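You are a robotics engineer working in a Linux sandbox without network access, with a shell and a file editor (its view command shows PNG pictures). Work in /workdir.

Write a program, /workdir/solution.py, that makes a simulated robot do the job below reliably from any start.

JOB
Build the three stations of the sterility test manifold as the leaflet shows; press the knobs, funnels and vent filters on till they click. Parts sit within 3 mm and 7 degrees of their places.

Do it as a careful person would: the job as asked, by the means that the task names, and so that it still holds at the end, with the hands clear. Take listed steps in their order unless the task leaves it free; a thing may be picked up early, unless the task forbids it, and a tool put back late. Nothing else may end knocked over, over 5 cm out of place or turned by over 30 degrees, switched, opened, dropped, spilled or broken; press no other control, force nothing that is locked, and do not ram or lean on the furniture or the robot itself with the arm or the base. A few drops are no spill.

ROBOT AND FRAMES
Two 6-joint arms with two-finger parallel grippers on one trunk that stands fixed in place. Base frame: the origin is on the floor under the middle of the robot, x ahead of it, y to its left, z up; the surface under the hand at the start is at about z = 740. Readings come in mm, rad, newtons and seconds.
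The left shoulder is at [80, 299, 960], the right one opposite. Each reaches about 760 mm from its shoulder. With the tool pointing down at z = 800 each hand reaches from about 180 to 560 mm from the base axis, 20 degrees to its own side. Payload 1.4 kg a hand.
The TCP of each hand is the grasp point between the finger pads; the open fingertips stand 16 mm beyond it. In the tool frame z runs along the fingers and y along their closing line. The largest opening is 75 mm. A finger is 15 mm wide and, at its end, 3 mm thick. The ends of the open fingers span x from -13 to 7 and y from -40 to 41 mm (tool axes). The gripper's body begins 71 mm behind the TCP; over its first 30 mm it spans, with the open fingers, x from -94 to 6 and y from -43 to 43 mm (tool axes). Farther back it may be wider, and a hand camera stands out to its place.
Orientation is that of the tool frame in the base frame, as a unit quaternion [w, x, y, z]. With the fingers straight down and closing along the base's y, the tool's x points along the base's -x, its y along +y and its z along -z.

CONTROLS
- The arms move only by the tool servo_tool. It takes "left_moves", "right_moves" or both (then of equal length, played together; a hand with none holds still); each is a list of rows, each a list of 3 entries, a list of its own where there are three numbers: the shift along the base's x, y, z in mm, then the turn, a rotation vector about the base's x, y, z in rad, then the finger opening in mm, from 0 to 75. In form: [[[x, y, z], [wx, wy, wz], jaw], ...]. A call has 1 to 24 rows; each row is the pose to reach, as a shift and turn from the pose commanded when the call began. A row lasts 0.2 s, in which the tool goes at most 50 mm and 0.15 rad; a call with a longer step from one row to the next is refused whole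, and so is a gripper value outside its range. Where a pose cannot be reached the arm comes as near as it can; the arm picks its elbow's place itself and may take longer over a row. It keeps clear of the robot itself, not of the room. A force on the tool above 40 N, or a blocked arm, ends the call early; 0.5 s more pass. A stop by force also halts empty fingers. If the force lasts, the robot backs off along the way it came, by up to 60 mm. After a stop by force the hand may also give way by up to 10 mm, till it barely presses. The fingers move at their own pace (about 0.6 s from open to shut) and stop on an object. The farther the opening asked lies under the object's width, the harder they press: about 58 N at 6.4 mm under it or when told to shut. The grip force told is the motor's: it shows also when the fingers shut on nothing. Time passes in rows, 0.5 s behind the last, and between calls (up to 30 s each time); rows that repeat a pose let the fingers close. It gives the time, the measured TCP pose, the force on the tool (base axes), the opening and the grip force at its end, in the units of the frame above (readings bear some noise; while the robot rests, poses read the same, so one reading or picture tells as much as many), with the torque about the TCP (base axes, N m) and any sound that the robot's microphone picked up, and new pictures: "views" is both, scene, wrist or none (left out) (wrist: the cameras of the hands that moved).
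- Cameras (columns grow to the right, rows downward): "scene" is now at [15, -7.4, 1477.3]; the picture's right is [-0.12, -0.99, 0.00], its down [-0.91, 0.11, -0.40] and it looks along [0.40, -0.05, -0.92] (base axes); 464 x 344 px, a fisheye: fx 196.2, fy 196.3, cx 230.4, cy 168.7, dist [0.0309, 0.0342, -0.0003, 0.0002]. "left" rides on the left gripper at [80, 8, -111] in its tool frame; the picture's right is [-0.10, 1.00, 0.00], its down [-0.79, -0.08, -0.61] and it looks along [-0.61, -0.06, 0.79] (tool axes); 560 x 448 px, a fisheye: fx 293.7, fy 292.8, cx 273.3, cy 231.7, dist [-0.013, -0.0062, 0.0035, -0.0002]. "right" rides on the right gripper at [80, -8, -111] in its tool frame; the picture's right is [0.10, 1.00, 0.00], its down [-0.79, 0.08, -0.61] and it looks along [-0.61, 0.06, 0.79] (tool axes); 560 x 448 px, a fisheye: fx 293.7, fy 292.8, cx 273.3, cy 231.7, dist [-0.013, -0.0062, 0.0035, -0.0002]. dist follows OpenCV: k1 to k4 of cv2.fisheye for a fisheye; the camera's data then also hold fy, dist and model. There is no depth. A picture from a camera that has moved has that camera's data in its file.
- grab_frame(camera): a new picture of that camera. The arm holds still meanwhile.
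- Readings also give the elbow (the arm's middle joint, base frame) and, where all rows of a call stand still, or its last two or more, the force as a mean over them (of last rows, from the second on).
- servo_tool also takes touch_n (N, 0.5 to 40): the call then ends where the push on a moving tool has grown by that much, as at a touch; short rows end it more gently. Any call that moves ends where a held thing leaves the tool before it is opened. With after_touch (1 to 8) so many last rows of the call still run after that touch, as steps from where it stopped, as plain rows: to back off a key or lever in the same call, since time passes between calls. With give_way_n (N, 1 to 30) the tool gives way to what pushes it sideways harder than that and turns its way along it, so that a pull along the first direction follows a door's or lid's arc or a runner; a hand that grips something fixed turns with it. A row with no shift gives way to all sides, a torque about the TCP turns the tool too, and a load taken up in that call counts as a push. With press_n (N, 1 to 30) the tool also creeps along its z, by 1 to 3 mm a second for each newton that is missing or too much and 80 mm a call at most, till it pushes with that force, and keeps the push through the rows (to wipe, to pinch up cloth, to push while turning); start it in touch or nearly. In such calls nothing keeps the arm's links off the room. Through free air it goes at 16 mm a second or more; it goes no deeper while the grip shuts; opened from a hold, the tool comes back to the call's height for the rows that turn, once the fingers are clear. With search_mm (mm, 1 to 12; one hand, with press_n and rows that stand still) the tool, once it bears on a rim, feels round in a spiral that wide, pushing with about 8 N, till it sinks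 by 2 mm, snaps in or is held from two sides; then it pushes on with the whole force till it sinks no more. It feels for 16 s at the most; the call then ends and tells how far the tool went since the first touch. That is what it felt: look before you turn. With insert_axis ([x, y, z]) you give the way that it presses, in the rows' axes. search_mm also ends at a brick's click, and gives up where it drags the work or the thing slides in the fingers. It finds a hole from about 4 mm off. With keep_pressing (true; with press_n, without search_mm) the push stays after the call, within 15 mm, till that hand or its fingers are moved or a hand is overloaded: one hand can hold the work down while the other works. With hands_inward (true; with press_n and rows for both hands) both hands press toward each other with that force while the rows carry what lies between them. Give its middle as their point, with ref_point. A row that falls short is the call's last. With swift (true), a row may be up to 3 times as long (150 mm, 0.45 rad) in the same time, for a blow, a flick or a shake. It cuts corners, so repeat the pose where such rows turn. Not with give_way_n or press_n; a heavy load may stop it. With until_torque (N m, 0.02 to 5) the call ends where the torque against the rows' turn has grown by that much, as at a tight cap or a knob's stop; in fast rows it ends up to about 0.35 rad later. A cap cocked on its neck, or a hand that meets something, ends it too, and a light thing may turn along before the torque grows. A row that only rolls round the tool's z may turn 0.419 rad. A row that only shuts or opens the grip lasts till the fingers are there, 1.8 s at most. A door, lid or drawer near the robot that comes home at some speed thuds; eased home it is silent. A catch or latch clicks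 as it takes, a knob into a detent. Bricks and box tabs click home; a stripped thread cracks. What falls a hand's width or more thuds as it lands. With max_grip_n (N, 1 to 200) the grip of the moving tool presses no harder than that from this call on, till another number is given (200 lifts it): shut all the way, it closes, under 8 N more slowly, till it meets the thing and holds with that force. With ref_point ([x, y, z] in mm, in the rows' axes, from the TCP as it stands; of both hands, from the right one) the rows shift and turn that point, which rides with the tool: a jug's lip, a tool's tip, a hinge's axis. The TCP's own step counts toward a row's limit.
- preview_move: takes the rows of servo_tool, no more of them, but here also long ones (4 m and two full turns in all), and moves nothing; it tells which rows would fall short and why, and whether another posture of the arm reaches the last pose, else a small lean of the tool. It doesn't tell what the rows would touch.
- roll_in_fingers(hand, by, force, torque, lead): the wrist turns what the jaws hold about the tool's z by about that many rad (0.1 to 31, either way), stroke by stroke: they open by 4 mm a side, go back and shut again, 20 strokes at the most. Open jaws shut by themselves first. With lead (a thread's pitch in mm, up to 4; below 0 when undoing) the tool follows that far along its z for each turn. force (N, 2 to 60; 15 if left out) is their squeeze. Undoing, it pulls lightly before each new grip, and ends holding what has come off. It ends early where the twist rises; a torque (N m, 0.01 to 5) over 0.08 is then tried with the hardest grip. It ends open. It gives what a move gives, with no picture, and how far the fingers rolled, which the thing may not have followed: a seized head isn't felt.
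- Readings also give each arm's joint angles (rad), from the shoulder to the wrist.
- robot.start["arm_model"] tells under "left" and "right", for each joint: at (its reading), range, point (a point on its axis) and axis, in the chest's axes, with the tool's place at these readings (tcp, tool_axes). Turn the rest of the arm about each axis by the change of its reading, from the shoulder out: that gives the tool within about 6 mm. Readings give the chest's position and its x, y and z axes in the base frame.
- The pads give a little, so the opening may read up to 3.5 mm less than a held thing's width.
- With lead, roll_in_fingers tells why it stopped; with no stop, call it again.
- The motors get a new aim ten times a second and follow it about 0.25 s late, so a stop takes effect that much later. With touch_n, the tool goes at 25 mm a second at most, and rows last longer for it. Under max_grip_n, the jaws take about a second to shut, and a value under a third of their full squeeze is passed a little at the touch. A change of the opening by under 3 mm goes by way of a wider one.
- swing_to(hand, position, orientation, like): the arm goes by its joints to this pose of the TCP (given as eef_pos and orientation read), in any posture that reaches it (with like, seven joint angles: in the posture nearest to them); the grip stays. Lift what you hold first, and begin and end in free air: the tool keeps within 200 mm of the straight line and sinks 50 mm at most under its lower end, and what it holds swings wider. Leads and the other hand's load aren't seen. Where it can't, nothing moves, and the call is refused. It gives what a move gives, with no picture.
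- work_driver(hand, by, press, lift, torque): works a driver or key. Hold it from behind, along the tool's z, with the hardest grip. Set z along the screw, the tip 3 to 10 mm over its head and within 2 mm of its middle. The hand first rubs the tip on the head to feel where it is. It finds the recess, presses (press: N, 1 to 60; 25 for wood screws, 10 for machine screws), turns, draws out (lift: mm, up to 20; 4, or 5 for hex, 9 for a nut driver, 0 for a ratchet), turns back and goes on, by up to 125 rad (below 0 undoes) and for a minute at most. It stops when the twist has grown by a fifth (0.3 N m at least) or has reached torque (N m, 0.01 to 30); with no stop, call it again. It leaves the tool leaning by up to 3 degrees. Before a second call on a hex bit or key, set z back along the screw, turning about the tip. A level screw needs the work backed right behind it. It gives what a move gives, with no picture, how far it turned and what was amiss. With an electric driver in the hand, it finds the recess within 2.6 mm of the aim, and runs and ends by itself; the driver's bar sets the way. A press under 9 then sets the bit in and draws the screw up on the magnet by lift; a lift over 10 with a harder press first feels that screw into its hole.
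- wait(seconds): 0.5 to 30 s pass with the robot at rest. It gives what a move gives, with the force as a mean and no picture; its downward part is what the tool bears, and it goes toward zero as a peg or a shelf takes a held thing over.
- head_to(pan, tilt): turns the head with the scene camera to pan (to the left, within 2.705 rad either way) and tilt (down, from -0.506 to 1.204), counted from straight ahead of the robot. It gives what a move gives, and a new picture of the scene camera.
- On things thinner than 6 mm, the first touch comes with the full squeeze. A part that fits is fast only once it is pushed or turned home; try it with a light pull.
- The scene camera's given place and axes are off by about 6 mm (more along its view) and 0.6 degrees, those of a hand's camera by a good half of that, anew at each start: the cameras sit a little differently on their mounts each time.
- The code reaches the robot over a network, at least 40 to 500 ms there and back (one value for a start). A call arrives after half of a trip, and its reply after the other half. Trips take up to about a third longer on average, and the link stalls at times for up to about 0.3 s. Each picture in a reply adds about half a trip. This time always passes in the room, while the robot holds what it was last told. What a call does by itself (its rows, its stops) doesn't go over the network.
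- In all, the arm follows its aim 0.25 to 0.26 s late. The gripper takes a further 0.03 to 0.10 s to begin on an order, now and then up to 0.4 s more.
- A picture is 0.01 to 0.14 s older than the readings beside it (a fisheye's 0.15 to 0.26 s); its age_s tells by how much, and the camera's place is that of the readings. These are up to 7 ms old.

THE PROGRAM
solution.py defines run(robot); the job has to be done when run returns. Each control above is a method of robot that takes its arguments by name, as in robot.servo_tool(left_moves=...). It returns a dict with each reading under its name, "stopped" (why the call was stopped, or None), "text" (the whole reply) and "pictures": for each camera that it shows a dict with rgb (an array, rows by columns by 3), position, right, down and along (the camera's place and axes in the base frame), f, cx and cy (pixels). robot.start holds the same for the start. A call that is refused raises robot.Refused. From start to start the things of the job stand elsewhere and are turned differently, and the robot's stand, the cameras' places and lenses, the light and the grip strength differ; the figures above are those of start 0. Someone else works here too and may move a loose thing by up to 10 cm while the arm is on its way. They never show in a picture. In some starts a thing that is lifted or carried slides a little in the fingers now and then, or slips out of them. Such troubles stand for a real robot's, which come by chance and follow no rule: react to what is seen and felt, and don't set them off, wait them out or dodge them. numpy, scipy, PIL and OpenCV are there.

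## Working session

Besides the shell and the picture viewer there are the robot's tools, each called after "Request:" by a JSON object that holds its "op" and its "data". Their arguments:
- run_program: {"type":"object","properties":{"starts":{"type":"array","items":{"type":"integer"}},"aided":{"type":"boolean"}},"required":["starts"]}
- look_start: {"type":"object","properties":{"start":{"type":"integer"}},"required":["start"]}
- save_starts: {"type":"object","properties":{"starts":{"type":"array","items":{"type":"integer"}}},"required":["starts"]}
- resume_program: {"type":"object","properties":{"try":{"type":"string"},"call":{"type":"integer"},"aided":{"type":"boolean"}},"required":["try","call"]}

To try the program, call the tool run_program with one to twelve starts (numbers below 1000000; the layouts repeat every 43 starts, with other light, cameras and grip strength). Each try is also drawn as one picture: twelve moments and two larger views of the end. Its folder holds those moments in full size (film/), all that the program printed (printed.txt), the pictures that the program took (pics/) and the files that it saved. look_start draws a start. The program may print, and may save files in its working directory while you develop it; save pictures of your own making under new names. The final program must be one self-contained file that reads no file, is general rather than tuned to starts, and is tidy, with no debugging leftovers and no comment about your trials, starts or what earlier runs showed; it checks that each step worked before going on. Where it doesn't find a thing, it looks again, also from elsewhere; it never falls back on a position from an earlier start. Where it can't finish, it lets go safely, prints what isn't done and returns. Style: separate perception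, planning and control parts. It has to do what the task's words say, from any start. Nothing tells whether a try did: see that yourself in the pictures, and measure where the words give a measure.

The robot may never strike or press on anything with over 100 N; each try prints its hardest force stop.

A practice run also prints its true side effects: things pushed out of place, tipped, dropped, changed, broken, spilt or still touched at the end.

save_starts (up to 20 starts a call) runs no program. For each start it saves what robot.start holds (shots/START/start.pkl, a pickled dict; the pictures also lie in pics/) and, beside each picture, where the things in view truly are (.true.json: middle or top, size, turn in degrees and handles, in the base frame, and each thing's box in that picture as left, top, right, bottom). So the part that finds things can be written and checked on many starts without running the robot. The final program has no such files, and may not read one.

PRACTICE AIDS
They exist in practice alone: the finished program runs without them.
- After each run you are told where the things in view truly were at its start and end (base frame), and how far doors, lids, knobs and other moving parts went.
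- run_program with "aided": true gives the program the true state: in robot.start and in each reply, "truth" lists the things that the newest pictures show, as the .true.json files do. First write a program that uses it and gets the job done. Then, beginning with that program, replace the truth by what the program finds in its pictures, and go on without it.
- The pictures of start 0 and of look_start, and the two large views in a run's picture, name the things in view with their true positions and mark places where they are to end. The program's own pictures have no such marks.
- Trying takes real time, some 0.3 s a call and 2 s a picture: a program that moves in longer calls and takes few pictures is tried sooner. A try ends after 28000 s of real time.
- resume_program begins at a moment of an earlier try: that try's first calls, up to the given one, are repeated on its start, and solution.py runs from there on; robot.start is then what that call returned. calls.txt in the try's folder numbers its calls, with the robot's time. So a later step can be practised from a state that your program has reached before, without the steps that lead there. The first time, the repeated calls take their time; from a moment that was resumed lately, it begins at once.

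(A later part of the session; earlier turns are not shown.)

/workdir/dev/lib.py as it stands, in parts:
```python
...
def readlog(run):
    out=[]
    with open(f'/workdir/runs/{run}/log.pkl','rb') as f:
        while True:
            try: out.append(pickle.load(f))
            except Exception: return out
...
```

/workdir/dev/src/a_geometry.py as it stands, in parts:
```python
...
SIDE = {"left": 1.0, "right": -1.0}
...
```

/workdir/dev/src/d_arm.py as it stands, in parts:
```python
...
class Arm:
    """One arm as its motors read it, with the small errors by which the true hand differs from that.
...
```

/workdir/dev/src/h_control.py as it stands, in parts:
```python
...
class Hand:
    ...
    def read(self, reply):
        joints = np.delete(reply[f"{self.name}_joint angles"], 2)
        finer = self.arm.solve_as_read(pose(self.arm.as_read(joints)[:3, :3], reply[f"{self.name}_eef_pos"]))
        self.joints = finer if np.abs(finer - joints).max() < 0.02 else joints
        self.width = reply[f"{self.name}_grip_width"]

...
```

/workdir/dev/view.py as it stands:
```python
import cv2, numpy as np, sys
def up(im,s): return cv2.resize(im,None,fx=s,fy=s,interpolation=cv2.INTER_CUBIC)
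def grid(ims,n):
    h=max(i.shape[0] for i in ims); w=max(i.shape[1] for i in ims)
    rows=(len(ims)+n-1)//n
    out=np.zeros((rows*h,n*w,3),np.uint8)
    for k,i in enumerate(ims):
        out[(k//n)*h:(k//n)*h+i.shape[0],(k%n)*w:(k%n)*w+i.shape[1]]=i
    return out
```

```bash
cd /workdir/dev && sed -n '/^def assembly_shape/,$p' src/b_shapes.py; cat d2.py c1.py; cat ../runs/009_start0/dbg.txt | cut -c1-200 | head -150; ls /tmp/*.pkl
```

```text
def assembly_shape(mounted):
    """The manifold and the parts mounted on it as one shape."""
    rings, tubes = [MANIFOLD.rings], [MANIFOLD.tubes]
    for kind, station in mounted:
        rings.append(kind.shape.rings + (station, *kind.seat, 0))
        tubes.append(kind.shape.tubes + (station, *kind.seat, kind.seat[1], 0, 0))
    return Shape(np.vstack(rings), np.vstack(tubes), MANIFOLD.lines, MANIFOLD.hulls, 2.5)


def board_shape(*rows):
    """A board with rows of three holders, each row given as x, top, radius and bore."""
    rings, tubes = zip(*(sockets([(x, y) for y in STATIONS], 6, *sizes) for x, *sizes in rows))
    lines = rectangle(-125.1, 125.1, -120.1, 120.1, 6, 12) + rectangle(-125.1, 125.1, -120.1, 120.1, 0, 12)
    return Shape(sum(rings, []), sum(tubes, []), lines, [box_hull((-125.1, -120.1, 0), (125.1, 120.1, 6))], 3.5)


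def leaflet_shape():
    leaning, hull = rot([0, 30 * DEG, 0]), box_hull((-2.5, -210, 0), (200, 210, 305))
    hull[:, :3] = hull[:, :3] @ leaning.T
    corners = np.array([(-2.5, -210, 4.3), (-2.5, 210, 4.3), (-2.5, 210, 305), (-2.5, -210, 305)]) @ leaning.T
    return Shape(lines=list(zip(corners, np.roll(corners, 1, 0))), hulls=[hull], spacing=5)


MANIFOLD, LEAFLET = manifold_shape(), leaflet_shape()
BOARDS = {"left": board_shape((-74.9, 21.5, 9.8, 6.4), (85.2, 26.3, 11.8, 8.4)), "right": board_shape((-75, 15, 6.15, 3))}


def gripper_shapes(side, opening):
    """The edges of the fingers, and the solids of the gripper, in the tool frame."""
    lines, hulls = [], [box_hull((-94, -50, -200), (8, 50, -63))]
    for finger in (-1, 1):
        mirror, shift = np.array([1, finger * side, 1]), np.array([0, opening / 2, 0])
        heel = -71.2 if finger > 0 else -64.05
        edges = [((6.34, 3.56, 7.4), (6.34, 7.09, -12.6)), ((6.34, 7.09, -12.6), (6.34, 23, -50.9)),
                 ((-13.58, 0, 5.4), (-43.64, 0, -40.6)), ((6.34, 23, heel), (-25, 23, heel))]
        lines += list((np.array(edges + 3 * [((5.91, 0, 14.3), (5.91, 2.5, 14.3))]) + shift) * mirror)
        for outer, low, high in (((0, 0.985, 0.174, 4.8), -12.6, 14.3), ((0, 0.924, 0.384, 1.7), heel, -12.6)):
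            faces = np.array([outer, (0, 1, 0, 23), (0, -1, 0, 0), (1, 0, 0, 6.34), (-0.837, 0, 0.547, 14.3),
                              (0, 0, -1, -low), (0, 0, 1, high)])
            hulls.append(np.c_[faces[:, :3] * mirror, faces[:, 3] + faces[:, :3] @ shift])
    return Shape(lines=lines, spacing=1.0), Shape(hulls=hulls)
exec(open('lib.py').read())
def survey_views(run,arms):
    V=[]
    for r in readlog(run):
        if r[0]=='view':
            v=load_view(run,r[1]);v.arm=arms[r[2]];v.joints=r[3];v.width=r[4];V.append(v)
    return V
def setup(s):
    run=f'010_start{s}';sc=load_view(run,list(picmap(run))[0]);arms={n:Arm(n) for n in SIDE};w=World(list(arms.values()))
    w.put(w.manifold,locate(sc,MANIFOLD,range(250,700,100),range(-200,201,100),range(0,360,5))[0].free.pose)
    for b,sd in zip(w.boards,(1,-1)): w.put(b,locate(sc,b.shape,range(300,700,100),[sd*230,sd*330],range(-12,13,3))[0].free.pose)
    w.scenery=[locate(sc,LEAFLET,range(500,900,80),range(-160,161,80),range(-21,22,3))[0].free]
    V=survey_views(run,arms)
    for a in arms.values():
        fs=[]
        for v in V:
            if v.arm is a:
                v.pose=a.camera;f=Fit(v,spread(3,.3*DEG),[v],[Body(gripper_shapes(a.side,v.width)[0],pose())]).search();fs.append((f.score,v.pose))
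                note('fingers',round(f.score,2),tw(twist_between(f.prior,v.pose)))
        a.camera=max(fs,key=lambda f:f[0])[1]
    for v in V: v.screens=[Body(gripper_shapes(v.arm.side,v.width)[1],inv(v.arm.camera))]
    for k in 2*(2,1,3,0,4,5,8,7,9,6,10,11):
        w.register(V[k],w.landmarks)
    return run,w,V,sc
if __name__=='__main__':
    DEV['talk']=1
    for s in map(int,sys.argv[1:]):
        t0=time.time();run,w,V,sc=setup(s);print(s,time.time()-t0,[l.place for l in w.landmarks])
        cv2.imwrite('../v/a.png',grid([label(draw(v,w.landmarks+w.scenery,1),v.number) for v in V],3))
def cached(s,redo=False):
    f=f'/tmp/setup{s}.pkl'
    if redo or not os.path.exists(f):
        run,w,V,sc=setup(s);pickle.dump(([(a.errors,a.camera) for a in w.arms],[b.pose for b in w.landmarks+w.scenery],[v.pose for v in V],w.covariance),open(f,'wb'))
    A,B,P,C=pickle.load(open(f,'rb'));run=f'010_start{s}';arms={n:Arm(n) for n in SIDE};w=World(list(arms.values()));w.scenery=[Body(LEAFLET,pose())];w.covariance=C
    for a,x in zip(w.arms,A): a.errors,a.camera=x
    for b,p in zip(w.landmarks+w.scenery,B): b.pose=p
    V=survey_views(run,arms)
    for v,p in zip(V,P): v.pose=p;v.screens=[Body(gripper_shapes(v.arm.side,v.width)[1],inv(v.arm.camera))]
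    return run,w,V
exec(open('lib.py').read())
np.set_printoptions(precision=1,suppress=True,linewidth=220,formatter={'float':'{:6.1f}'.format})
L=readlog('009_start0');A={n:Arm(n) for n in SIDE};n=0
for r,q in zip(L,L[1:]):
    if r[0]=='call': n=r[1]
    if r[0]=='move' and q[0]=='moved':
        _,h,j0,a0,aims,dr=r;j1=q[1];d=A[h].as_read(j1)[:3,3]-A[h].as_read(j0)[:3,3]
        if 6<norm(d)<50 and h=='left': print(f'{n:3} {len(aims):2} dz{d[2]:4.0f} dq',1e3*(j1-j0),'off',1e3*(aims[-1]-j1))
[5 10s] fingers left 0.74 [-1.09  0.48  4.05  0.16 -0.08 -0.07]
[7 13s] register pic 7 score 0.56 n 866 surprise 1.3 [ 2.26  7.58  3.31  0.94  2.24 -0.19]
[9 17s] register pic 9 score 0.60 n 1019 surprise 2.7 [ 1.55 -0.27 -2.53  0.37  0.11  0.  ]
[11 22s] register pic 11 score 0.62 n 919 surprise 1.8 [ 1.73 -1.51 -0.02  0.02 -0.   -0.18]
[15 33s] fingers right 0.76 [ 0.39  2.39 -3.52 -0.3  -0.04  0.1 ]
[17 36s] register pic 17 score 0.59 n 932 surprise 1.6 [-9.37 -2.57  0.82 -0.37  0.05 -1.86]
[19 40s] register pic 19 score 0.60 n 1006 surprise 1.3 [-0.34  1.2   0.34  0.03  0.25  0.1 ]
[21 45s] register pic 21 score 0.62 n 928 surprise 2.4 [ 1.08  0.77  0.21 -0.26  0.21  0.3 ]
[21 45s] loose 16
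[21 45s] ===== valve knob 0.8814012146481458 ('right', array([334. , -56. , 739.5]), array([0.73, 0.56, 1.98, 0.33, 1.59, 0.07]), 'lean', 15)
[23 48s] part pic 23 score 0.66 n 174 tilt 0.6 [330.   -57.01 740.02] [-4.   -1.01  0.52 -0.45  0.46  0.  ]
[26 52s] part pic 26 score 0.64 n 172 tilt 0.7 [329.88 -57.02 740.24] [-0.3  -0.2   0.2  -0.21  0.62 -0.  ]
[26 52s]    settle [ 0.7   0.2  -0.03]
[27 53s] closed 22.4 24.3
[29 55s] held pic 29 score 0.65 n 119 in tool [-0.06  0.05  0.25 -0.07  0.81  0.02] sd [0.83 0.67 0.74 0.72 0.82 0.7 ]
[31 58s] register pic 31 score 0.61 n 1002 surprise 1.7 [-0.18  0.26  0.23  0.07  0.28 -0.08]
[31 58s] held pic 31 score 0.63 n 120 in tool [-0.06  0.02  0.17  0.01  0.07 -0.  ] sd [0.71 0.42 0.52 0.61 0.82 0.7 ]
[33 61s]    settle [ 1.3  -0.05  0.49]
[34 62s]    settle [0.91 0.55 1.58]
[35 64s]    settle [-0.69 -0.55  0.19]
[36 65s]    settle [-0.69 -0.55  0.19]
[38 66s] register pic 38 score 0.62 n 978 surprise 1.3 [-0.05 -0.01 -0.15 -0.05  0.22 -0.03]
[38 66s] held pic 38 score 0.63 n 119 in tool [-0.11 -0.06  0.09  0.12 -0.11 -0.03] sd [0.71 0.43 0.53 0.63 0.82 0.7 ]
[38 66s]   hover off [-0.14 -0.31  2.21] tilt 0.2
[39 68s]   entered to 10.4 of 15.0 force [ 0.29 -0.01 -1.52] off [-0.83  0.02]
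[40 70s]   slid to 1.1 force [ 0.29  0.07 -1.8 ]
[41 71s]   pressed 6 to -0.3 force [-0.02 -0.18 -5.54] ['right_ft_force: [-0.7, -0.6, 4.5]']
[42 72s]    EXTRA {'heard': 'snap'}
[42 72s]   pressed 12 to -1.8 force [ -0.15   0.1  -11.53] ['right_ft_force: [-6.1, -2.3, 10.9]']
[43 74s]   pressed 18 to -2.8 force [ -0.03   0.02 -17.72] ['right_ft_force: [-4.0, -1.7, 16.7]']
[44 75s]   pressed 24 to -4.1 force [  0.04  -0.15 -23.69] ['right_ft_force: [-1.6, -0.2, 21.9]']
[45 77s]   pressed 30 to -10.3 force [ -0.45  -0.22 -28.18] ['right_ft_force: [0.3, 0.1, 28.0]']
[48 80s] register pic 48 score 0.64 n 930 surprise 2.3 [ 0.29 -1.11 -0.69  0.02  0.02 -0.15]
[48 80s] held pic 48 score 0.67 n 110 in tool [ 0.17 -0.01  0.03 -0.    0.86  0.  ] sd [0.72 0.45 0.53 0.66 0.83 0.7 ]
[48 80s]   seated off [ 0.15 -0.14  0.34] tilt 0.8
[51 84s] register pic 51 score 0.61 n 1107 surprise 2.7 [ 0.07 -1.01 -0.88  0.15 -0.14 -0.14]
[51 84s]   CHECK pic 51 score 0.63 [-0.06 -0.16  0.15 -0.15  0.46  0.  ]
[51 84s] ===== filter base 0.3479723744723836 ('left', array([527. , 191. , 746.5]), array([0.24, 0.88, 1.36, 0.61, 1.59, 0.04]), 'lean', 15)
[54 94s] part pic 54 score 0.64 n 253 tilt 1.9 [525.19 189.87 743.45] [-1.81 -1.13 -3.05 -0.02  1.85  0.  ]
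[57 97s] part pic 57 score 0.59 n 249 tilt 2.0 [525.1  190.94 743.65] [-1.51  1.24  0.95  0.34  1.65 -0.  ]
[57 97s]    settle [-0.06  0.59 -0.29]
[58 99s] closed 53.3 55.0
[60 101s] held pic 60 score 0.58 n 236 in tool [ 1.02 -0.41 -0.43  0.17  1.38 -0.04] sd [0.51 0.27 0.32 0.39 0.39 0.7 ]
[62 103s] register pic 62 score 0.58 n 931 surprise 1.9 [-0.02  1.45  1.    0.06  0.24  0.12]
[62 103s] held pic 62 score 0.58 n 236 in tool [ 0.05 -0.15 -0.04  0.32  0.   -0.09] sd [0.45 0.31 0.29 0.38 0.37 0.7 ]
[64 107s]    settle [ 0.8  -0.27  1.05]
[65 108s]    settle [ 1.3  -0.38  1.13]
[66 109s]    settle [-0.91 -0.05 -0.64]
[67 110s]    settle [-0.42  0.82  0.03]
[69 111s] register pic 69 score 0.57 n 799 surprise 0.5 [-0.01 -0.01  0.24 -0.05  0.14 -0.04]
[69 111s] held pic 69 score 0.59 n 237 in tool [ 0.07 -0.11 -0.07  0.18  0.04 -0.05] sd [0.44 0.32 0.28 0.38 0.37 0.7 ]
[69 111s]   hover off [-1.1  -0.86  3.18] tilt 0.7
[69 111s]    settle [0.71 0.72 0.81]
[70 112s]    settle [ 0.53 -0.36  0.7 ]
[71 113s]    settle [ 0.62 -0.36  0.61]
[72 114s]    settle [-0.39  0.25 -1.27]
[74 116s] register pic 74 score 0.57 n 815 surprise 1.4 [ 0.05 -0.92  0.26  0.06  0.15 -0.08]
[74 116s] held pic 74 score 0.59 n 237 in tool [ 0.   -0.01  0.01  0.02  0.02 -0.01] sd [0.44 0.31 0.28 0.38 0.37 0.7 ]
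[74 116s]   hover off [ 0.12 -1.34  4.85] tilt 0.7
[74 116s]    settle [-0.48  1.14 -0.86]
[75 117s]    settle [0.45 0.14 1.61]
[76 118s]    settle [ 0.85 -0.46  1.47]
[77 119s]    settle [-0.16 -0.14 -0.82]
[78 119s] register pic 78 score 0.56 n 803 surprise 1.4 [-0.42 -0.81 -0.41  0.02  0.07 -0.08]
[78 119s] held pic 78 score 0.59 n 237 in tool [ 0.04 -0.05 -0.05  0.06  0.03 -0.02] sd [0.45 0.31 0.29 0.38 0.37 0.7 ]
[78 119s]   hover off [-0.92 -0.3   4.3 ] tilt 1.0
[78 119s]    settle [ 0.36  0.17 -0.32]
[79 119s] register pic 79 score 0.56 n 826 surprise 0.5 [-0.23 -0.69  0.16  0.03 -0.03 -0.01]
[79 119s] held pic 79 score 0.58 n 237 in tool [-0.02  0.02  0.02 -0.02 -0.02  0.01] sd [0.44 0.31 0.28 0.38 0.37 0.7 ]
[79 119s]   hover off [-0.7  -0.35  4.83] tilt 0.9
[80 123s]   entered to 15.2 of 20.0 force [-0.05 -0.02 -1.32] off [ 0.58 -0.83]
[81 124s]   slid to 0.8 force [ 0.3  -0.18 -1.89]
[82 126s]   pressed 6 to -2.1 force [-0.28  0.19 -4.73] ['left_ft_force: [2.0, -1.1, 3.1]']
[85 128s] register pic 85 score 0.56 n 749 surprise 0.3 [ 0.38  0.48  0.05  0.01  0.   -0.01]
[85 128s] held pic 85 score 0.57 n 237 in tool [-0.07  0.05  0.03 -0.04 -0.05  0.01] sd [0.45 0.32 0.28 0.38 0.37 0.7 ]
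[85 128s]   seated off [ 1.71 -1.07  0.54] tilt 0.7
[88 132s] register pic 88 score 0.59 n 1171 surprise 2.9 [-0.51  0.07  0.69  0.12 -0.11  0.27]
[88 132s]   CHECK pic 88 score 0.64 [ 0.49 -0.39 -0.72 -0.28  0.2  -0.  ]
[88 132s] ===== membrane disc 2.111571176708197 ('left', array([551., 263., 743.]), array([0.09, 0.96, 1.28, 0.6 , 1.6 , 0.09]), 'lean', 15)
[90 135s] part pic 90 score 0.68 n 193 tilt 10.4 [546.88 266.17 740.75] [-4.12  3.17 -2.25  0.53 10.38  0.  ]
[93 138s] part pic 93 score 0.69 n 192 tilt 10.9 [546.54 265.38 741.95] [-0.34 -0.79  1.2   0.14  0.49 -0.02]
[93 138s]    settle [ 1.92 -0.31  0.31]
[94 140s]    settle [ 0.23 -0.32  2.93]
[95 141s]    settle [ 0.92 -0.31  1.66]
[96 142s]    settle [-2.81  0.19 -3.23]
[98 144s] closed 37.7 39.4
[100 146s] held pic 100 score 0.71 n 168 in tool [-2.44 -0.33 -0.5   0.07 -1.58 -0.03] sd [0.67 0.17 0.58 0.46 0.49 0.69]
[102 149s] register pic 102 score 0.57 n 1109 surprise 1.2 [ 0.02  0.78  0.06  0.07 -0.07  0.07]
[102 149s] held pic 102 score 0.70 n 168 in tool [ 0.11  0.    0.01  0.03  0.22 -0.01] sd [0.54 0.31 0.38 0.45 0.46 0.7 ]
[102 149s] support score 0.59 n 212 [ 0.34 -0.18 -0.25 -0.07 -0.02  0.  ]
[104 152s]    settle [0.58 0.18 1.27]
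[105 153s]    settle [ 0.48 -0.12  1.45]
[106 154s]    settle [ 0.48 -0.01  0.04]
[107 154s] register pic 107 score 0.57 n 976 surprise 1.0 [ 0.07  0.43 -0.49 -0.05 -0.17 -0.05]
[107 154s] held pic 107 score 0.71 n 168 in tool [ 0.23 -0.03 -0.27  0.08  0.1  -0.03] sd [0.54 0.31 0.37 0.45 0.45 0.7 ]
[107 154s] support score 0.57 n 170 [ 0.76 -0.29 -0.    0.48 -0.23 -0.  ]
[107 154s]   hover off [-1.01  0.18  3.66] tilt 0.7
[107 154s]    settle [ 0.87 -0.32  0.32]
[108 156s]    settle [ 0.26 -0.32 -0.37]
[109 156s] register pic 109 score 0.56 n 984 surprise 0.3 [ 0.04 -0.24 -0.14 -0.01 -0.1  -0.  ]
[109 156s] held pic 109 score 0.71 n 168 in tool [ 0.07 -0.   -0.1   0.03  0.06 -0.01] sd [0.54 0.31 0.37 0.45 0.45 0.7 ]
[109 156s] support score 0.54 n 175 [ 0.67 -0.36 -0.12  0.04 -0.31  0.  ]
[109 156s]   hover off [-0.23 -0.44  4.72] tilt 0.6
[110 159s]   entered to 5.7 of 4.0 force [ 1.31 -0.71 -4.54] off [ 0.55 -0.57]
[111 163s]   wiggled to 5.5 force [-0.62  0.37 -3.22] off [ 3.48 -2.37]
[113 164s] register pic 113 score 0.57 n 999 surprise 2.5 [-0.21  0.64 -0.16 -0.05 -0.14 -0.29]
[113 164s] held pic 113 score 0.71 n 168 in tool [ 0.09  0.01 -0.13  0.01  0.04 -0.  ] sd [0.55 0.31 0.36 0.45 0.45 0.7 ]
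[113 164s] support score 0.56 n 178 [ 0.43 -0.39  0.01 -0.13 -0.26  0.  ]
[113 164s]   on rim, off [ 3.86 -2.1   2.42]
[115 166s] register pic 115 score 0.57 n 1025 surprise 1.0 [-0.54  0.19 -0.22  0.1   0.06 -0.1 ]
[115 166s] held pic 115 score 0.70 n 168 in tool [ 0.03  0.02 -0.02 -0.02  0.01  0.01] sd [0.56 0.31 0.37 0.45 0.45 0.7 ]
[115 166s] support score 0.57 n 194 [ 0.38 -0.32 -0.04 -0.15 -0.23  0.  ]
[115 166s]    settle [-4.09  1.71 -5.92]
[116 168s]    settle [-1.07  0.39 -3.43]
[117 169s]    settle [-0.26  0.08 -1.02]
[118 169s] register pic 118 score 0.56 n 1001 surprise 0.7 [-0.15  0.36 -0.54 -0.03 -0.1  -0.1 ]
[118 169s] held pic 118 score 0.71 n 168 in tool [ 0.05  0.02 -0.06  0.    0.04 -0.  ] sd [0.55 0.31 0.36 0.45 0.45 0.7 ]
[118 169s] support score 0.56 n 176 [ 0.66 -0.44 -0.05  0.21 -0.29  0.  ]
[118 169s]   hover off [0.46 0.29 5.11] tilt 1.1
[119 172s]   entered to 5.5 of 4.0 force [ 1.53 -0.72 -4.64] off [0.51 0.08]
[120 177s]   wiggled to 5.0 force [-0.39  0.15 -3.44] off [ 2.22 -0.09]
[122 178s] register pic 122 score 0.57 n 1004 surprise 1.0 [-0.34 -0.79 -0.4   0.01 -0.07 -0.05]
[122 178s] held pic 122 score 0.71 n 168 in tool [-0.03 -0.01  0.03  0.02 -0.   -0.01] sd [0.56 0.31 0.35 0.45 0.45 0.7 ]
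[122 178s] support score 0.57 n 175 [ 0.51 -0.28  0.01  0.21 -0.18 -0.  ]
[122 178s]   on rim, off [3.45 0.05 2.16]
[124 180s] register pic 124 score 0.58 n 1034 surprise 0.6 [-0.46 -0.45 -0.02  0.09  0.03  0.01]
[124 180s] held pic 124 score 0.70 n 168 in tool [-0.07 -0.03  0.1   0.01 -0.02 -0.  ] sd [0.57 0.31 0.36 0.45 0.46 0.7 ]
[124 180s] support score 0.59 n 198 [ 0.31 -0.26 -0.18 -0.15 -0.21  0.  ]
[124 180s]    settle [-3.81  0.67 -7.08]
[125 182s]    settle [-0.7  -0.64 -4.78]
[126 183s]    settle [-1.52  0.35 -3.79]
[127 184s]    settle [0.9  0.01 0.28]
[129 185s] register pic 129 score 0.58 n 1028 surprise 0.8 [ 0.71  0.51 -0.1  -0.06  0.    0.04]
[129 185s] held pic 129 score 0.71 n 168 in tool [ 0.07  0.03 -0.09 -0.03  0.03  0.01] sd [0.56 0.31 0.35 0.45 0.45 0.7 ]
[129 185s] support score 0.58 n 171 [ 0.62 -0.35 -0.24  0.12 -0.35  0.  ]
[129 185s]   hover off [0.61 1.24 4.13] tilt 2.1
[129 185s]    settle [-0.14 -1.52  0.1 ]
[130 186s]    settle [ 0.34 -0.45  0.01]
[131 186s] register pic 131 score 0.58 n 1028 surprise 2.6 [ 0.76  1.18  0.02 -0.1   0.05  0.11]
[131 186s] held pic 131 score 0.71 n 168 in tool [ 0.01 -0.01 -0.01  0.    0.   -0.  ] sd [0.56 0.31 0.35 0.45 0.45 0.7 ]
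[131 186s] support score 0.57 n 172 [ 0.56 -0.33 -0.12  0.24 -0.32  0.  ]
[131 186s]   hover off [0.51 1.14 4.18] tilt 2.1
[131 186s]    settle [-0.03 -1.46  0.06]
[132 188s]    settle [-0.97  1.42 -1.9 ]
[133 189s]    settle [-0.56  0.13  0.13]
[134 189s] register pic 134 score 0.58 n 1001 surprise 0.2 [-0.03 -0.01  0.41  0.05  0.06 -0.  ]
[134 189s] held pic 134 score 0.71 n 168 in tool [-0.01 -0.    0.02 -0.01  0.02  0.  ] sd [0.56 0.31 0.34 0.45 0.45 0.7 ]
[134 189s] support score 0.55 n 176 [ 0.46 -0.3  -0.15 -0.01 -0.37  0.  ]
[134 189s]   hover off [ 0.59 -1.47  4.39] tilt 2.3
[134 189s]    settle [-0.05  1.19 -0.13]
/tmp/loose1.pkl
/tmp/loose12.pkl
/tmp/loose15.pkl
/tmp/loose16.pkl
/tmp/loose17.pkl
/tmp/loose18.pkl
/tmp/loose20.pkl
/tmp/loose23.pkl
/tmp/loose27.pkl
/tmp/loose4.pkl
/tmp/loose6.pkl
/tmp/loose8.pkl
/tmp/setup1.pkl
/tmp/setup12.pkl
/tmp/setup15.pkl
/tmp/setup16.pkl
/tmp/setup17.pkl
/tmp/setup18.pkl
/tmp/setup20.pkl
/tmp/setup23.pkl
/tmp/setup27.pkl
/tmp/setup4.pkl
/tmp/setup6.pkl
/tmp/setup8.pkl
/tmp/world1.pkl
/tmp/world12.pkl
/tmp/world15.pkl
/tmp/world16.pkl
/tmp/world17.pkl
/tmp/world18.pkl
/tmp/world20.pkl
/tmp/world23.pkl
/tmp/world27.pkl
/tmp/world4.pkl
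/tmp/world6.pkl
/tmp/world8.pkl
```

View /workdir/start0/pics/000_scene.png

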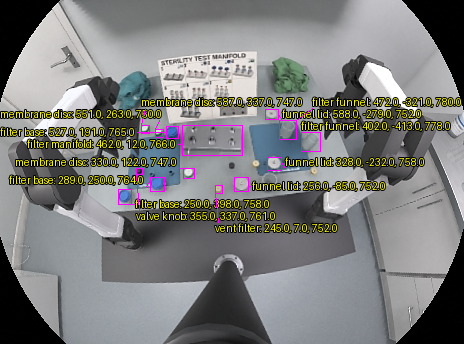

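```bash
cd /workdir/dev && grep -v -e settle -e "register" ../runs/009_start0/dbg.txt | sed -n '/===== filter funnel/,$p' | cut -c1-170; python3 - <<'E'
exec(open('lib.py').read())
L=readlog('010_start1')
print([r[0] for r in L][:30])
r=[r for r in L if r[0]=='call' and r[2]=='servo_tool'][3]
print(r[4]['text'])
E
```

```text
[164 229s] ===== filter funnel 0.3934204464271973 ('left', array([ 240., -187.,  740.]), array([ 1.22,  0.91,  1.24,  0.57,  1.48, -0.22]), 'lean', 23)
[166 233s] part pic 166 score 0.56 n 329 tilt 0.7 [ 233.14 -191.3   744.19] [-6.86 -4.3   4.19 -0.64  0.24  0.  ]
[169 236s] part pic 169 score 0.55 n 327 tilt 0.9 [ 234.65 -190.25  745.46] [ 1.44  0.93  1.57 -0.55  0.08  0.  ]
[174 242s] closed 53.8 55.0
[176 244s] held pic 176 score 0.55 n 282 in tool [-0.22 -0.43  0.64  0.11  1.04 -0.03] sd [0.16 0.27 0.22 0.2  0.18 0.7 ]
[178 250s] held pic 178 score 0.50 n 281 in tool [ 0.07  0.03  0.12 -0.02  0.06  0.01] sd [0.26 0.19 0.21 0.19 0.2  0.7 ]
[178 250s] support score 0.57 n 171 [ 0.29 -0.18 -0.09 -0.14 -0.19 -0.  ]
[181 252s] held pic 181 score 0.50 n 280 in tool [-0.15 -0.21  0.09  0.13 -0.08 -0.06] sd [0.25 0.2  0.21 0.19 0.2  0.7 ]
[181 252s] support score 0.63 n 93 [ 0.47 -0.2   0.19  0.12  0.23 -0.  ]
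[181 252s]   hover off [-0.47  1.01  3.45] tilt 0.5
[186 257s] held pic 186 score 0.50 n 286 in tool [ 0.01  0.07 -0.07 -0.08 -0.05  0.03] sd [0.25 0.2  0.21 0.19 0.2  0.7 ]
[186 257s] support score 0.61 n 116 [ 0.39 -0.16  0.18  0.15  0.2   0.  ]
[186 257s]   hover off [1.59 0.12 5.6 ] tilt 0.5
[190 261s] held pic 190 score 0.51 n 280 in tool [-0.02 -0.08  0.05  0.08  0.03 -0.03] sd [0.25 0.2  0.21 0.19 0.2  0.7 ]
[190 261s] support score 0.64 n 98 [ 0.42 -0.17  0.16  0.11  0.2   0.  ]
[190 261s]   hover off [ 0.39 -0.22  4.62] tilt 0.3
[191 264s]   entered to 2.7 of 8.5 force [ 0.22 -0.15 -1.19] off [-0.49  0.37]
[192 265s]   slid to -0.1 force [ 0.38 -0.1  -1.47]
[193 266s]    EXTRA {'heard': 'snap'}
[193 266s]   pressed 6 to -1.8 force [-0.3   0.09 -5.28] ['left_ft_force: [2.9, -1.4, 5.1]']
[194 268s]   pressed 12 to -3.1 force [ -0.14   0.05 -11.65] ['left_ft_force: [5.1, -2.2, 11.1]']
[195 269s]   pressed 18 to -5.0 force [ -0.17   0.04 -17.55] ['left_ft_force: [-2.2, 0.5, 16.8]']
[196 271s]   pressed 24 to -7.6 force [ -0.21   0.27 -23.24] ['left_ft_force: [-1.1, -0.1, 22.4]']
[197 272s]   pressed 30 to -13.4 force [ -0.75   0.53 -27.85] ['left_ft_force: [-0.1, -0.5, 26.2]']
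[200 276s] held pic 200 score 0.52 n 283 in tool [ 0.11  0.07 -0.1  -0.06  0.1   0.03] sd [0.24 0.19 0.21 0.19 0.19 0.7 ]
[200 276s] support score 0.72 n 34 [ 0.   -0.03  0.01  0.    0.01  0.  ]
[200 276s]   seated off [-0.47  0.16  0.18] tilt 0.3
[203 279s]   CHECK pic 203 score 0.52 [-0.3  -0.07  0.18 -0.11  0.17  0.  ]
[203 279s] ===== funnel lid 1.9861729260798502 ('left', array([256. , -85. , 739.5]), array([ 1.12,  0.76,  1.66,  0.42,  1.55, -0.13]), 'lean', 15)
[205 284s] part pic 205 score 0.61 n 259 tilt 1.5 [250.24 -87.28 742.88] [-5.76 -2.28  3.38 -0.95  1.13  0.  ]
[208 287s] part pic 208 score 0.57 n 269 tilt 0.9 [250.58 -87.88 742.35] [ 0.13 -1.   -0.76 -0.7   0.19  0.  ]
[213 293s] closed 53.1 54.6
[215 295s] held pic 215 score 0.57 n 239 in tool [-0.85 -0.1  -1.46  0.2  -0.25 -0.05] sd [0.19 0.52 0.4  0.46 0.43 0.7 ]
[217 299s] held pic 217 score 0.54 n 240 in tool [ 0.12 -0.12 -0.05  0.32  0.22 -0.08] sd [0.44 0.28 0.37 0.43 0.42 0.7 ]
[217 299s] support score 0.59 n 268 [-0.14 -0.11  0.11 -0.14  0.1  -0.  ]
[224 307s] held pic 224 score 0.60 n 240 in tool [-0.05 -0.01  0.06  0.09  0.   -0.02] sd [0.4  0.27 0.36 0.41 0.41 0.7 ]
[224 307s] support score 0.58 n 236 [-0.29 -0.11  0.19 -0.14  0.21  0.  ]
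[224 307s]   hover off [0.38 0.51 3.38] tilt 0.3
[225 309s]   entered to 4.3 of 7.5 force [ 0.26 -0.12 -2.04] off [0.2 0.3]
[226 310s]   slid to 4.0 force [ 0.55 -0.24 -2.95]
[227 312s]   pressed 6 to 2.9 force [-0.21 -0.24 -5.58] ['left_ft_force: [-7.8, 3.0, 3.0]']
[230 314s] held pic 230 score 0.61 n 240 in tool [-0.09 -0.01  0.09 -0.   -0.05  0.  ] sd [0.4  0.27 0.35 0.41 0.4  0.7 ]
[230 314s] support score 0.57 n 228 [-0.17 -0.05  0.14 -0.12  0.15 -0.  ]
[230 314s]   seated off [ 0.87 -0.4   6.44] tilt 0.1
[233 318s]   CHECK pic 233 score 0.68 [-0.41  0.77  1.05 -0.56 -0.1   0.  ]
[233 318s] ===== vent filter 1.689590752781002 ('left', array([245.,   7., 740.]), array([ 1.03,  0.51,  2.11,  0.22,  1.53, -0.21]), 'lean', 15)
[235 322s] part pic 235 score 0.73 n 215 tilt 2.4 [241.02   2.24 739.57] [-3.98 -4.76 -0.43 -2.36  0.    0.  ]
[238 325s] part pic 238 score 0.68 n 213 tilt 1.2 [241.43   3.31 740.34] [ 0.5  -0.02  0.23 -1.05  0.14 -0.  ]
[240 328s] closed 26.5 28.0
[242 329s] held pic 242 score 0.58 n 172 in tool [-1.03 -0.2  -0.03  0.77 -1.15 -0.19] sd [0.33 1.   0.71 0.85 0.63 0.7 ]
[244 334s] held pic 244 score 0.60 n 173 in tool [-0.09 -0.17  0.05  0.67 -0.16 -0.16] sd [0.64 0.38 0.51 0.61 0.73 0.7 ]
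[244 334s] support score 0.63 n 236 [-0.1   0.65  0.53 -0.28 -0.19 -0.  ]
[251 341s] held pic 251 score 0.62 n 172 in tool [ 0.16 -0.16 -0.1   0.55  0.08 -0.13] sd [0.63 0.37 0.52 0.61 0.72 0.7 ]
[251 341s] support score 0.63 n 153 [-0.22  0.55  0.5  -0.2  -0.05 -0.  ]
[251 341s]   hover off [-2.02  1.16 -0.45] tilt 0.9
[253 343s] held pic 253 score 0.62 n 173 in tool [ 0.06 -0.17 -0.02  0.5   0.1  -0.12] sd [0.63 0.37 0.51 0.6  0.72 0.7 ]
[253 343s] support score 0.63 n 184 [-0.19  0.59  0.58 -0.28 -0.05  0.  ]
[253 343s]   hover off [-0.13  0.05  5.02] tilt 1.0
[254 346s]   entered to 3.5 of 8.5 force [ 0.17 -0.06 -1.51] off [ 0.26 -0.49]
[255 347s]   slid to 1.2 force [ 0.21 -0.11 -1.67]
[256 348s]    EXTRA {'heard': 'snap'}
[256 348s]   pressed 6 to -1.2 force [-0.2   0.09 -5.19] ['left_ft_force: [-3.0, 1.3, 3.0]']
[257 350s]   pressed 12 to -2.3 force [  0.03   0.04 -11.84] ['left_ft_force: [-2.5, 1.1, 11.4]']
[258 351s]   pressed 18 to -3.7 force [ -0.03   0.17 -17.67] ['left_ft_force: [-0.8, 1.2, 17.3]']
[259 352s]   pressed 24 to -5.1 force [ -0.15   0.02 -23.49] ['left_ft_force: [-2.7, 2.2, 22.0]']
[260 353s]   pressed 30 to -11.1 force [ -0.47   0.38 -28.15] ['left_ft_force: [-0.5, -0.4, 25.8]']
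[263 356s] held pic 263 score 0.66 n 171 in tool [ 0.11 -0.14 -0.14  0.36 -0.13 -0.09] sd [0.62 0.36 0.51 0.6  0.71 0.7 ]
[263 356s] support score 0.63 n 145 [ 1.2   0.89  0.79 -0.36  0.48 -0.  ]
[263 356s]   seated off [ 1.36 -0.3  -0.01] tilt 0.7
[266 360s]   CHECK pic 266 score 0.74 [ 1.59 -0.07  0.18 -0.74 -0.78  0.  ]
['call', 'move', 'moved', 'call', 'move', 'moved', 'call', 'call', 'move', 'moved', 'call', 'view', 'call', 'move', 'moved', 'call', 'view', 'call', 'move', 'moved', 'call', 'view', 'call', 'move', 'moved', 'call', 'view', 'call', 'move', 'moved']
t: 15.7
left_eef_pos: [281.1, 150.3, 948.7]
left_orientation: [-0.045, 0.131, 0.99, 0.006]
left_ft_force: [0.0, -0.3, -1.0]
left_torque: [0.0, -0.01, -0.01]
left_grip_width: 75.1
left_finger_force: 0.1
left_joint angles: [0.536, 0.227, 0.0, 1.716, 1.286, 1.546, 0.271]
left_elbow: [128.1, 258.9, 1217.0]
right_eef_pos: [270.2, -540.1, 980.7]
right_orientation: [-0.001, 0.422, 0.907, -0.001]
right_ft_force: [-0.6, 0.3, 1.1]
right_torque: [0.0, -0.03, -0.01]
right_grip_width: 75.1
right_finger_force: 0.0
right_joint angles: [-0.853, 0.354, 0.0, 1.403, 1.384, 1.574, 0.017]
right_elbow: [133.1, -383.9, 1207.9]
left joints allow a turn about the tool's z of: [2.443, -1.745]
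chest position: [0.0, 0.0, 960.1]
chest axes: [[1.0, 0.0, 0.0], [0.0, 1.0, 0.0], [0.0, 0.0, 1.0]]
head pan, tilt: [-0.002, 1.1]
```

```bash
cd /workdir/dev && cat > c2.py <<'E'
exec(open('lib.py').read())
np.set_printoptions(precision=1,suppress=True,linewidth=220,formatter={'float':'{:6.1f}'.format})
for s in (1,4):
  L=readlog(f'010_start{s}');A={n:Arm(n) for n in SIDE};n=0
  for r,q in zip(L,L[1:]):
    if r[0]=='call': n=r[1]
    if r[0]=='move' and q[0]=='moved':
        _,h,j0,a0,aims,dr=r;j1=q[1]
        print(f'{h[0]} {n:3} {len(aims):2} dq',1e3*(aims[-1]-aims[max(0,len(aims)-4)]),'off',1e3*(aims[-1]-j1))
E
python3 c2.py
```

```text
l   1 15 dq [-101.1   14.0  -21.4    7.0    0.3  -34.9] off [  -1.1    5.1    4.6   -7.1   -2.2   -0.5]
r   2 16 dq [ -98.7    7.9   -6.7   -1.2    0.3  -36.1] off [  -2.0   -0.4    3.5   -2.5   -3.2    0.6]
l   4 10 dq [  40.3  -13.5   39.4  -13.8    4.6  -60.9] off [  -0.8    3.8   -3.1   -2.6    5.8   -5.9]
l   6 13 dq [ 110.9   -2.9    3.8   -0.7   -5.2   66.7] off [   2.9   -6.9    2.3    1.1    1.0    5.1]
l   8  7 dq [ -23.4   91.3 -106.9  -54.9   11.4  -46.5] off [  -0.6   15.6  -23.9    9.2    3.0   -5.2]
l  10 17 dq [ -12.7    6.8   -9.7   15.0   -1.0 -103.7] off [  -0.4    7.1   -9.5    5.0   -0.2   -0.5]
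l  12 24 dq [ -73.4    3.1   -4.8    2.0   -0.0  279.7] off [  -1.0    8.5  -10.4    6.7   -2.1    4.9]
l  13 14 dq [ -18.0    0.8   -1.2    0.5   -0.0   68.6] off [  -1.4    3.3    1.1   -0.8   -2.2    7.2]
l  15 18 dq [   8.5  -13.4   25.6  -28.6   -2.9  -80.4] off [   1.7   -1.6   -7.6    5.3   -0.5   -6.5]
l  17 11 dq [ -75.9  -13.5  -20.7   66.4    5.3   21.5] off [   0.2   -7.1    5.1   -1.4    4.8    5.8]
r  18 10 dq [  40.0  -14.2   39.0  -13.1    4.5  -60.4] off [   3.5   -4.6    3.9   -4.3    4.8    0.4]
r  20 13 dq [ 111.6   -3.7    4.5   -0.9   -5.3   67.5] off [   5.1    1.3   -8.4    7.7   -3.1    5.3]
r  22  7 dq [ -22.9   94.1 -110.6  -53.5   10.4  -46.8] off [  -2.8    0.6    2.7   -3.3    0.1   -6.4]
r  24 17 dq [ -12.8    5.8   -7.8   14.1   -1.2 -103.4] off [   0.4   -0.3    8.1   -2.2    1.8    0.4]
r  26 24 dq [ -73.4    2.2   -2.8    1.2    0.2  280.1] off [  -4.2    2.3   -6.3    4.0   -3.7    1.7]
r  27 14 dq [ -18.0    0.6   -0.7    0.3    0.0   68.7] off [  -2.2    0.2    1.4    1.0   -2.2    6.3]
r  29 18 dq [   8.5  -13.6   25.6  -28.5   -2.9  -80.4] off [   3.9   -7.9    2.4   -1.4   -0.4   -1.4]
l   1 13 dq [-103.3   13.9  -22.8    8.7   -0.0  -22.1] off [  -5.1    8.5  -14.9   10.0   -2.2   -6.5]
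r   2 12 dq [ -39.6   29.0  -42.8   13.9   -1.6   55.9] off [  -6.9    5.0   -4.6    3.2   -2.2    3.7]
l   4 10 dq [  39.6  -13.0   36.5  -11.3    4.6  -61.5] off [   3.7   -9.6    8.7   -1.2    2.8   -6.4]
l   6 13 dq [ 112.2   -4.2    5.0   -0.6   -5.5   67.2] off [  -0.5  -10.8   11.7   -4.3    1.0   -5.3]
l   8  7 dq [ -24.3   90.3 -104.5  -56.4   11.4  -49.3] off [  -4.3    4.9   -9.2    5.2    1.2   -5.9]
l  10 17 dq [ -12.9    6.1   -8.7   14.7   -1.1 -103.5] off [  -6.1    1.5   -5.6    5.7   -2.2   -4.2]
l  12 24 dq [ -74.1    2.5   -4.4    2.1   -0.2  279.6] off [  -5.2    3.3   -1.4    2.2   -1.6    3.1]
l  13 14 dq [ -18.2    0.6   -1.1    0.5   -0.1   68.6] off [  -3.7    5.1   -9.4    7.9   -2.2    1.9]
l  15 18 dq [   8.4  -13.2   24.9  -28.0   -2.9  -80.6] off [   4.5  -11.8    2.7    0.3   -0.8   -9.7]
l  17 11 dq [ -76.2  -15.0  -19.6   66.4    5.3   21.3] off [  -4.1    1.1  -18.5   13.0    1.8    4.5]
r  18 10 dq [  39.7  -13.6   38.3  -12.4    4.7  -60.5] off [   2.9   -3.9   -0.5    0.4    2.9   -2.2]
r  20 13 dq [ 111.4   -3.6    4.0   -0.4   -5.5   67.2] off [   2.0   -2.2   -2.0    6.7   -5.0   -0.8]
r  22  7 dq [ -23.6   92.8 -108.4  -53.5    9.8  -48.2] off [   2.0   10.7  -15.0    9.3    5.1   -2.6]
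r  24 17 dq [ -12.5    6.5   -9.1   15.0   -0.8 -103.4] off [  -1.3    0.9    3.5    2.2   -0.2   -2.4]
r  26 24 dq [ -73.6    2.4   -3.4    1.7   -0.0  279.8] off [  -3.3    1.9   -2.6    2.4   -2.1    2.8]
r  27 14 dq [ -18.0    0.6   -0.8    0.4   -0.0   68.6] off [  -3.9    6.0  -10.7    8.3   -3.2    1.7]
r  29 18 dq [   8.4  -13.2   24.8  -28.0   -2.9  -80.6] off [   3.7   -5.4   -2.8    0.4   -2.5   -6.5]
```

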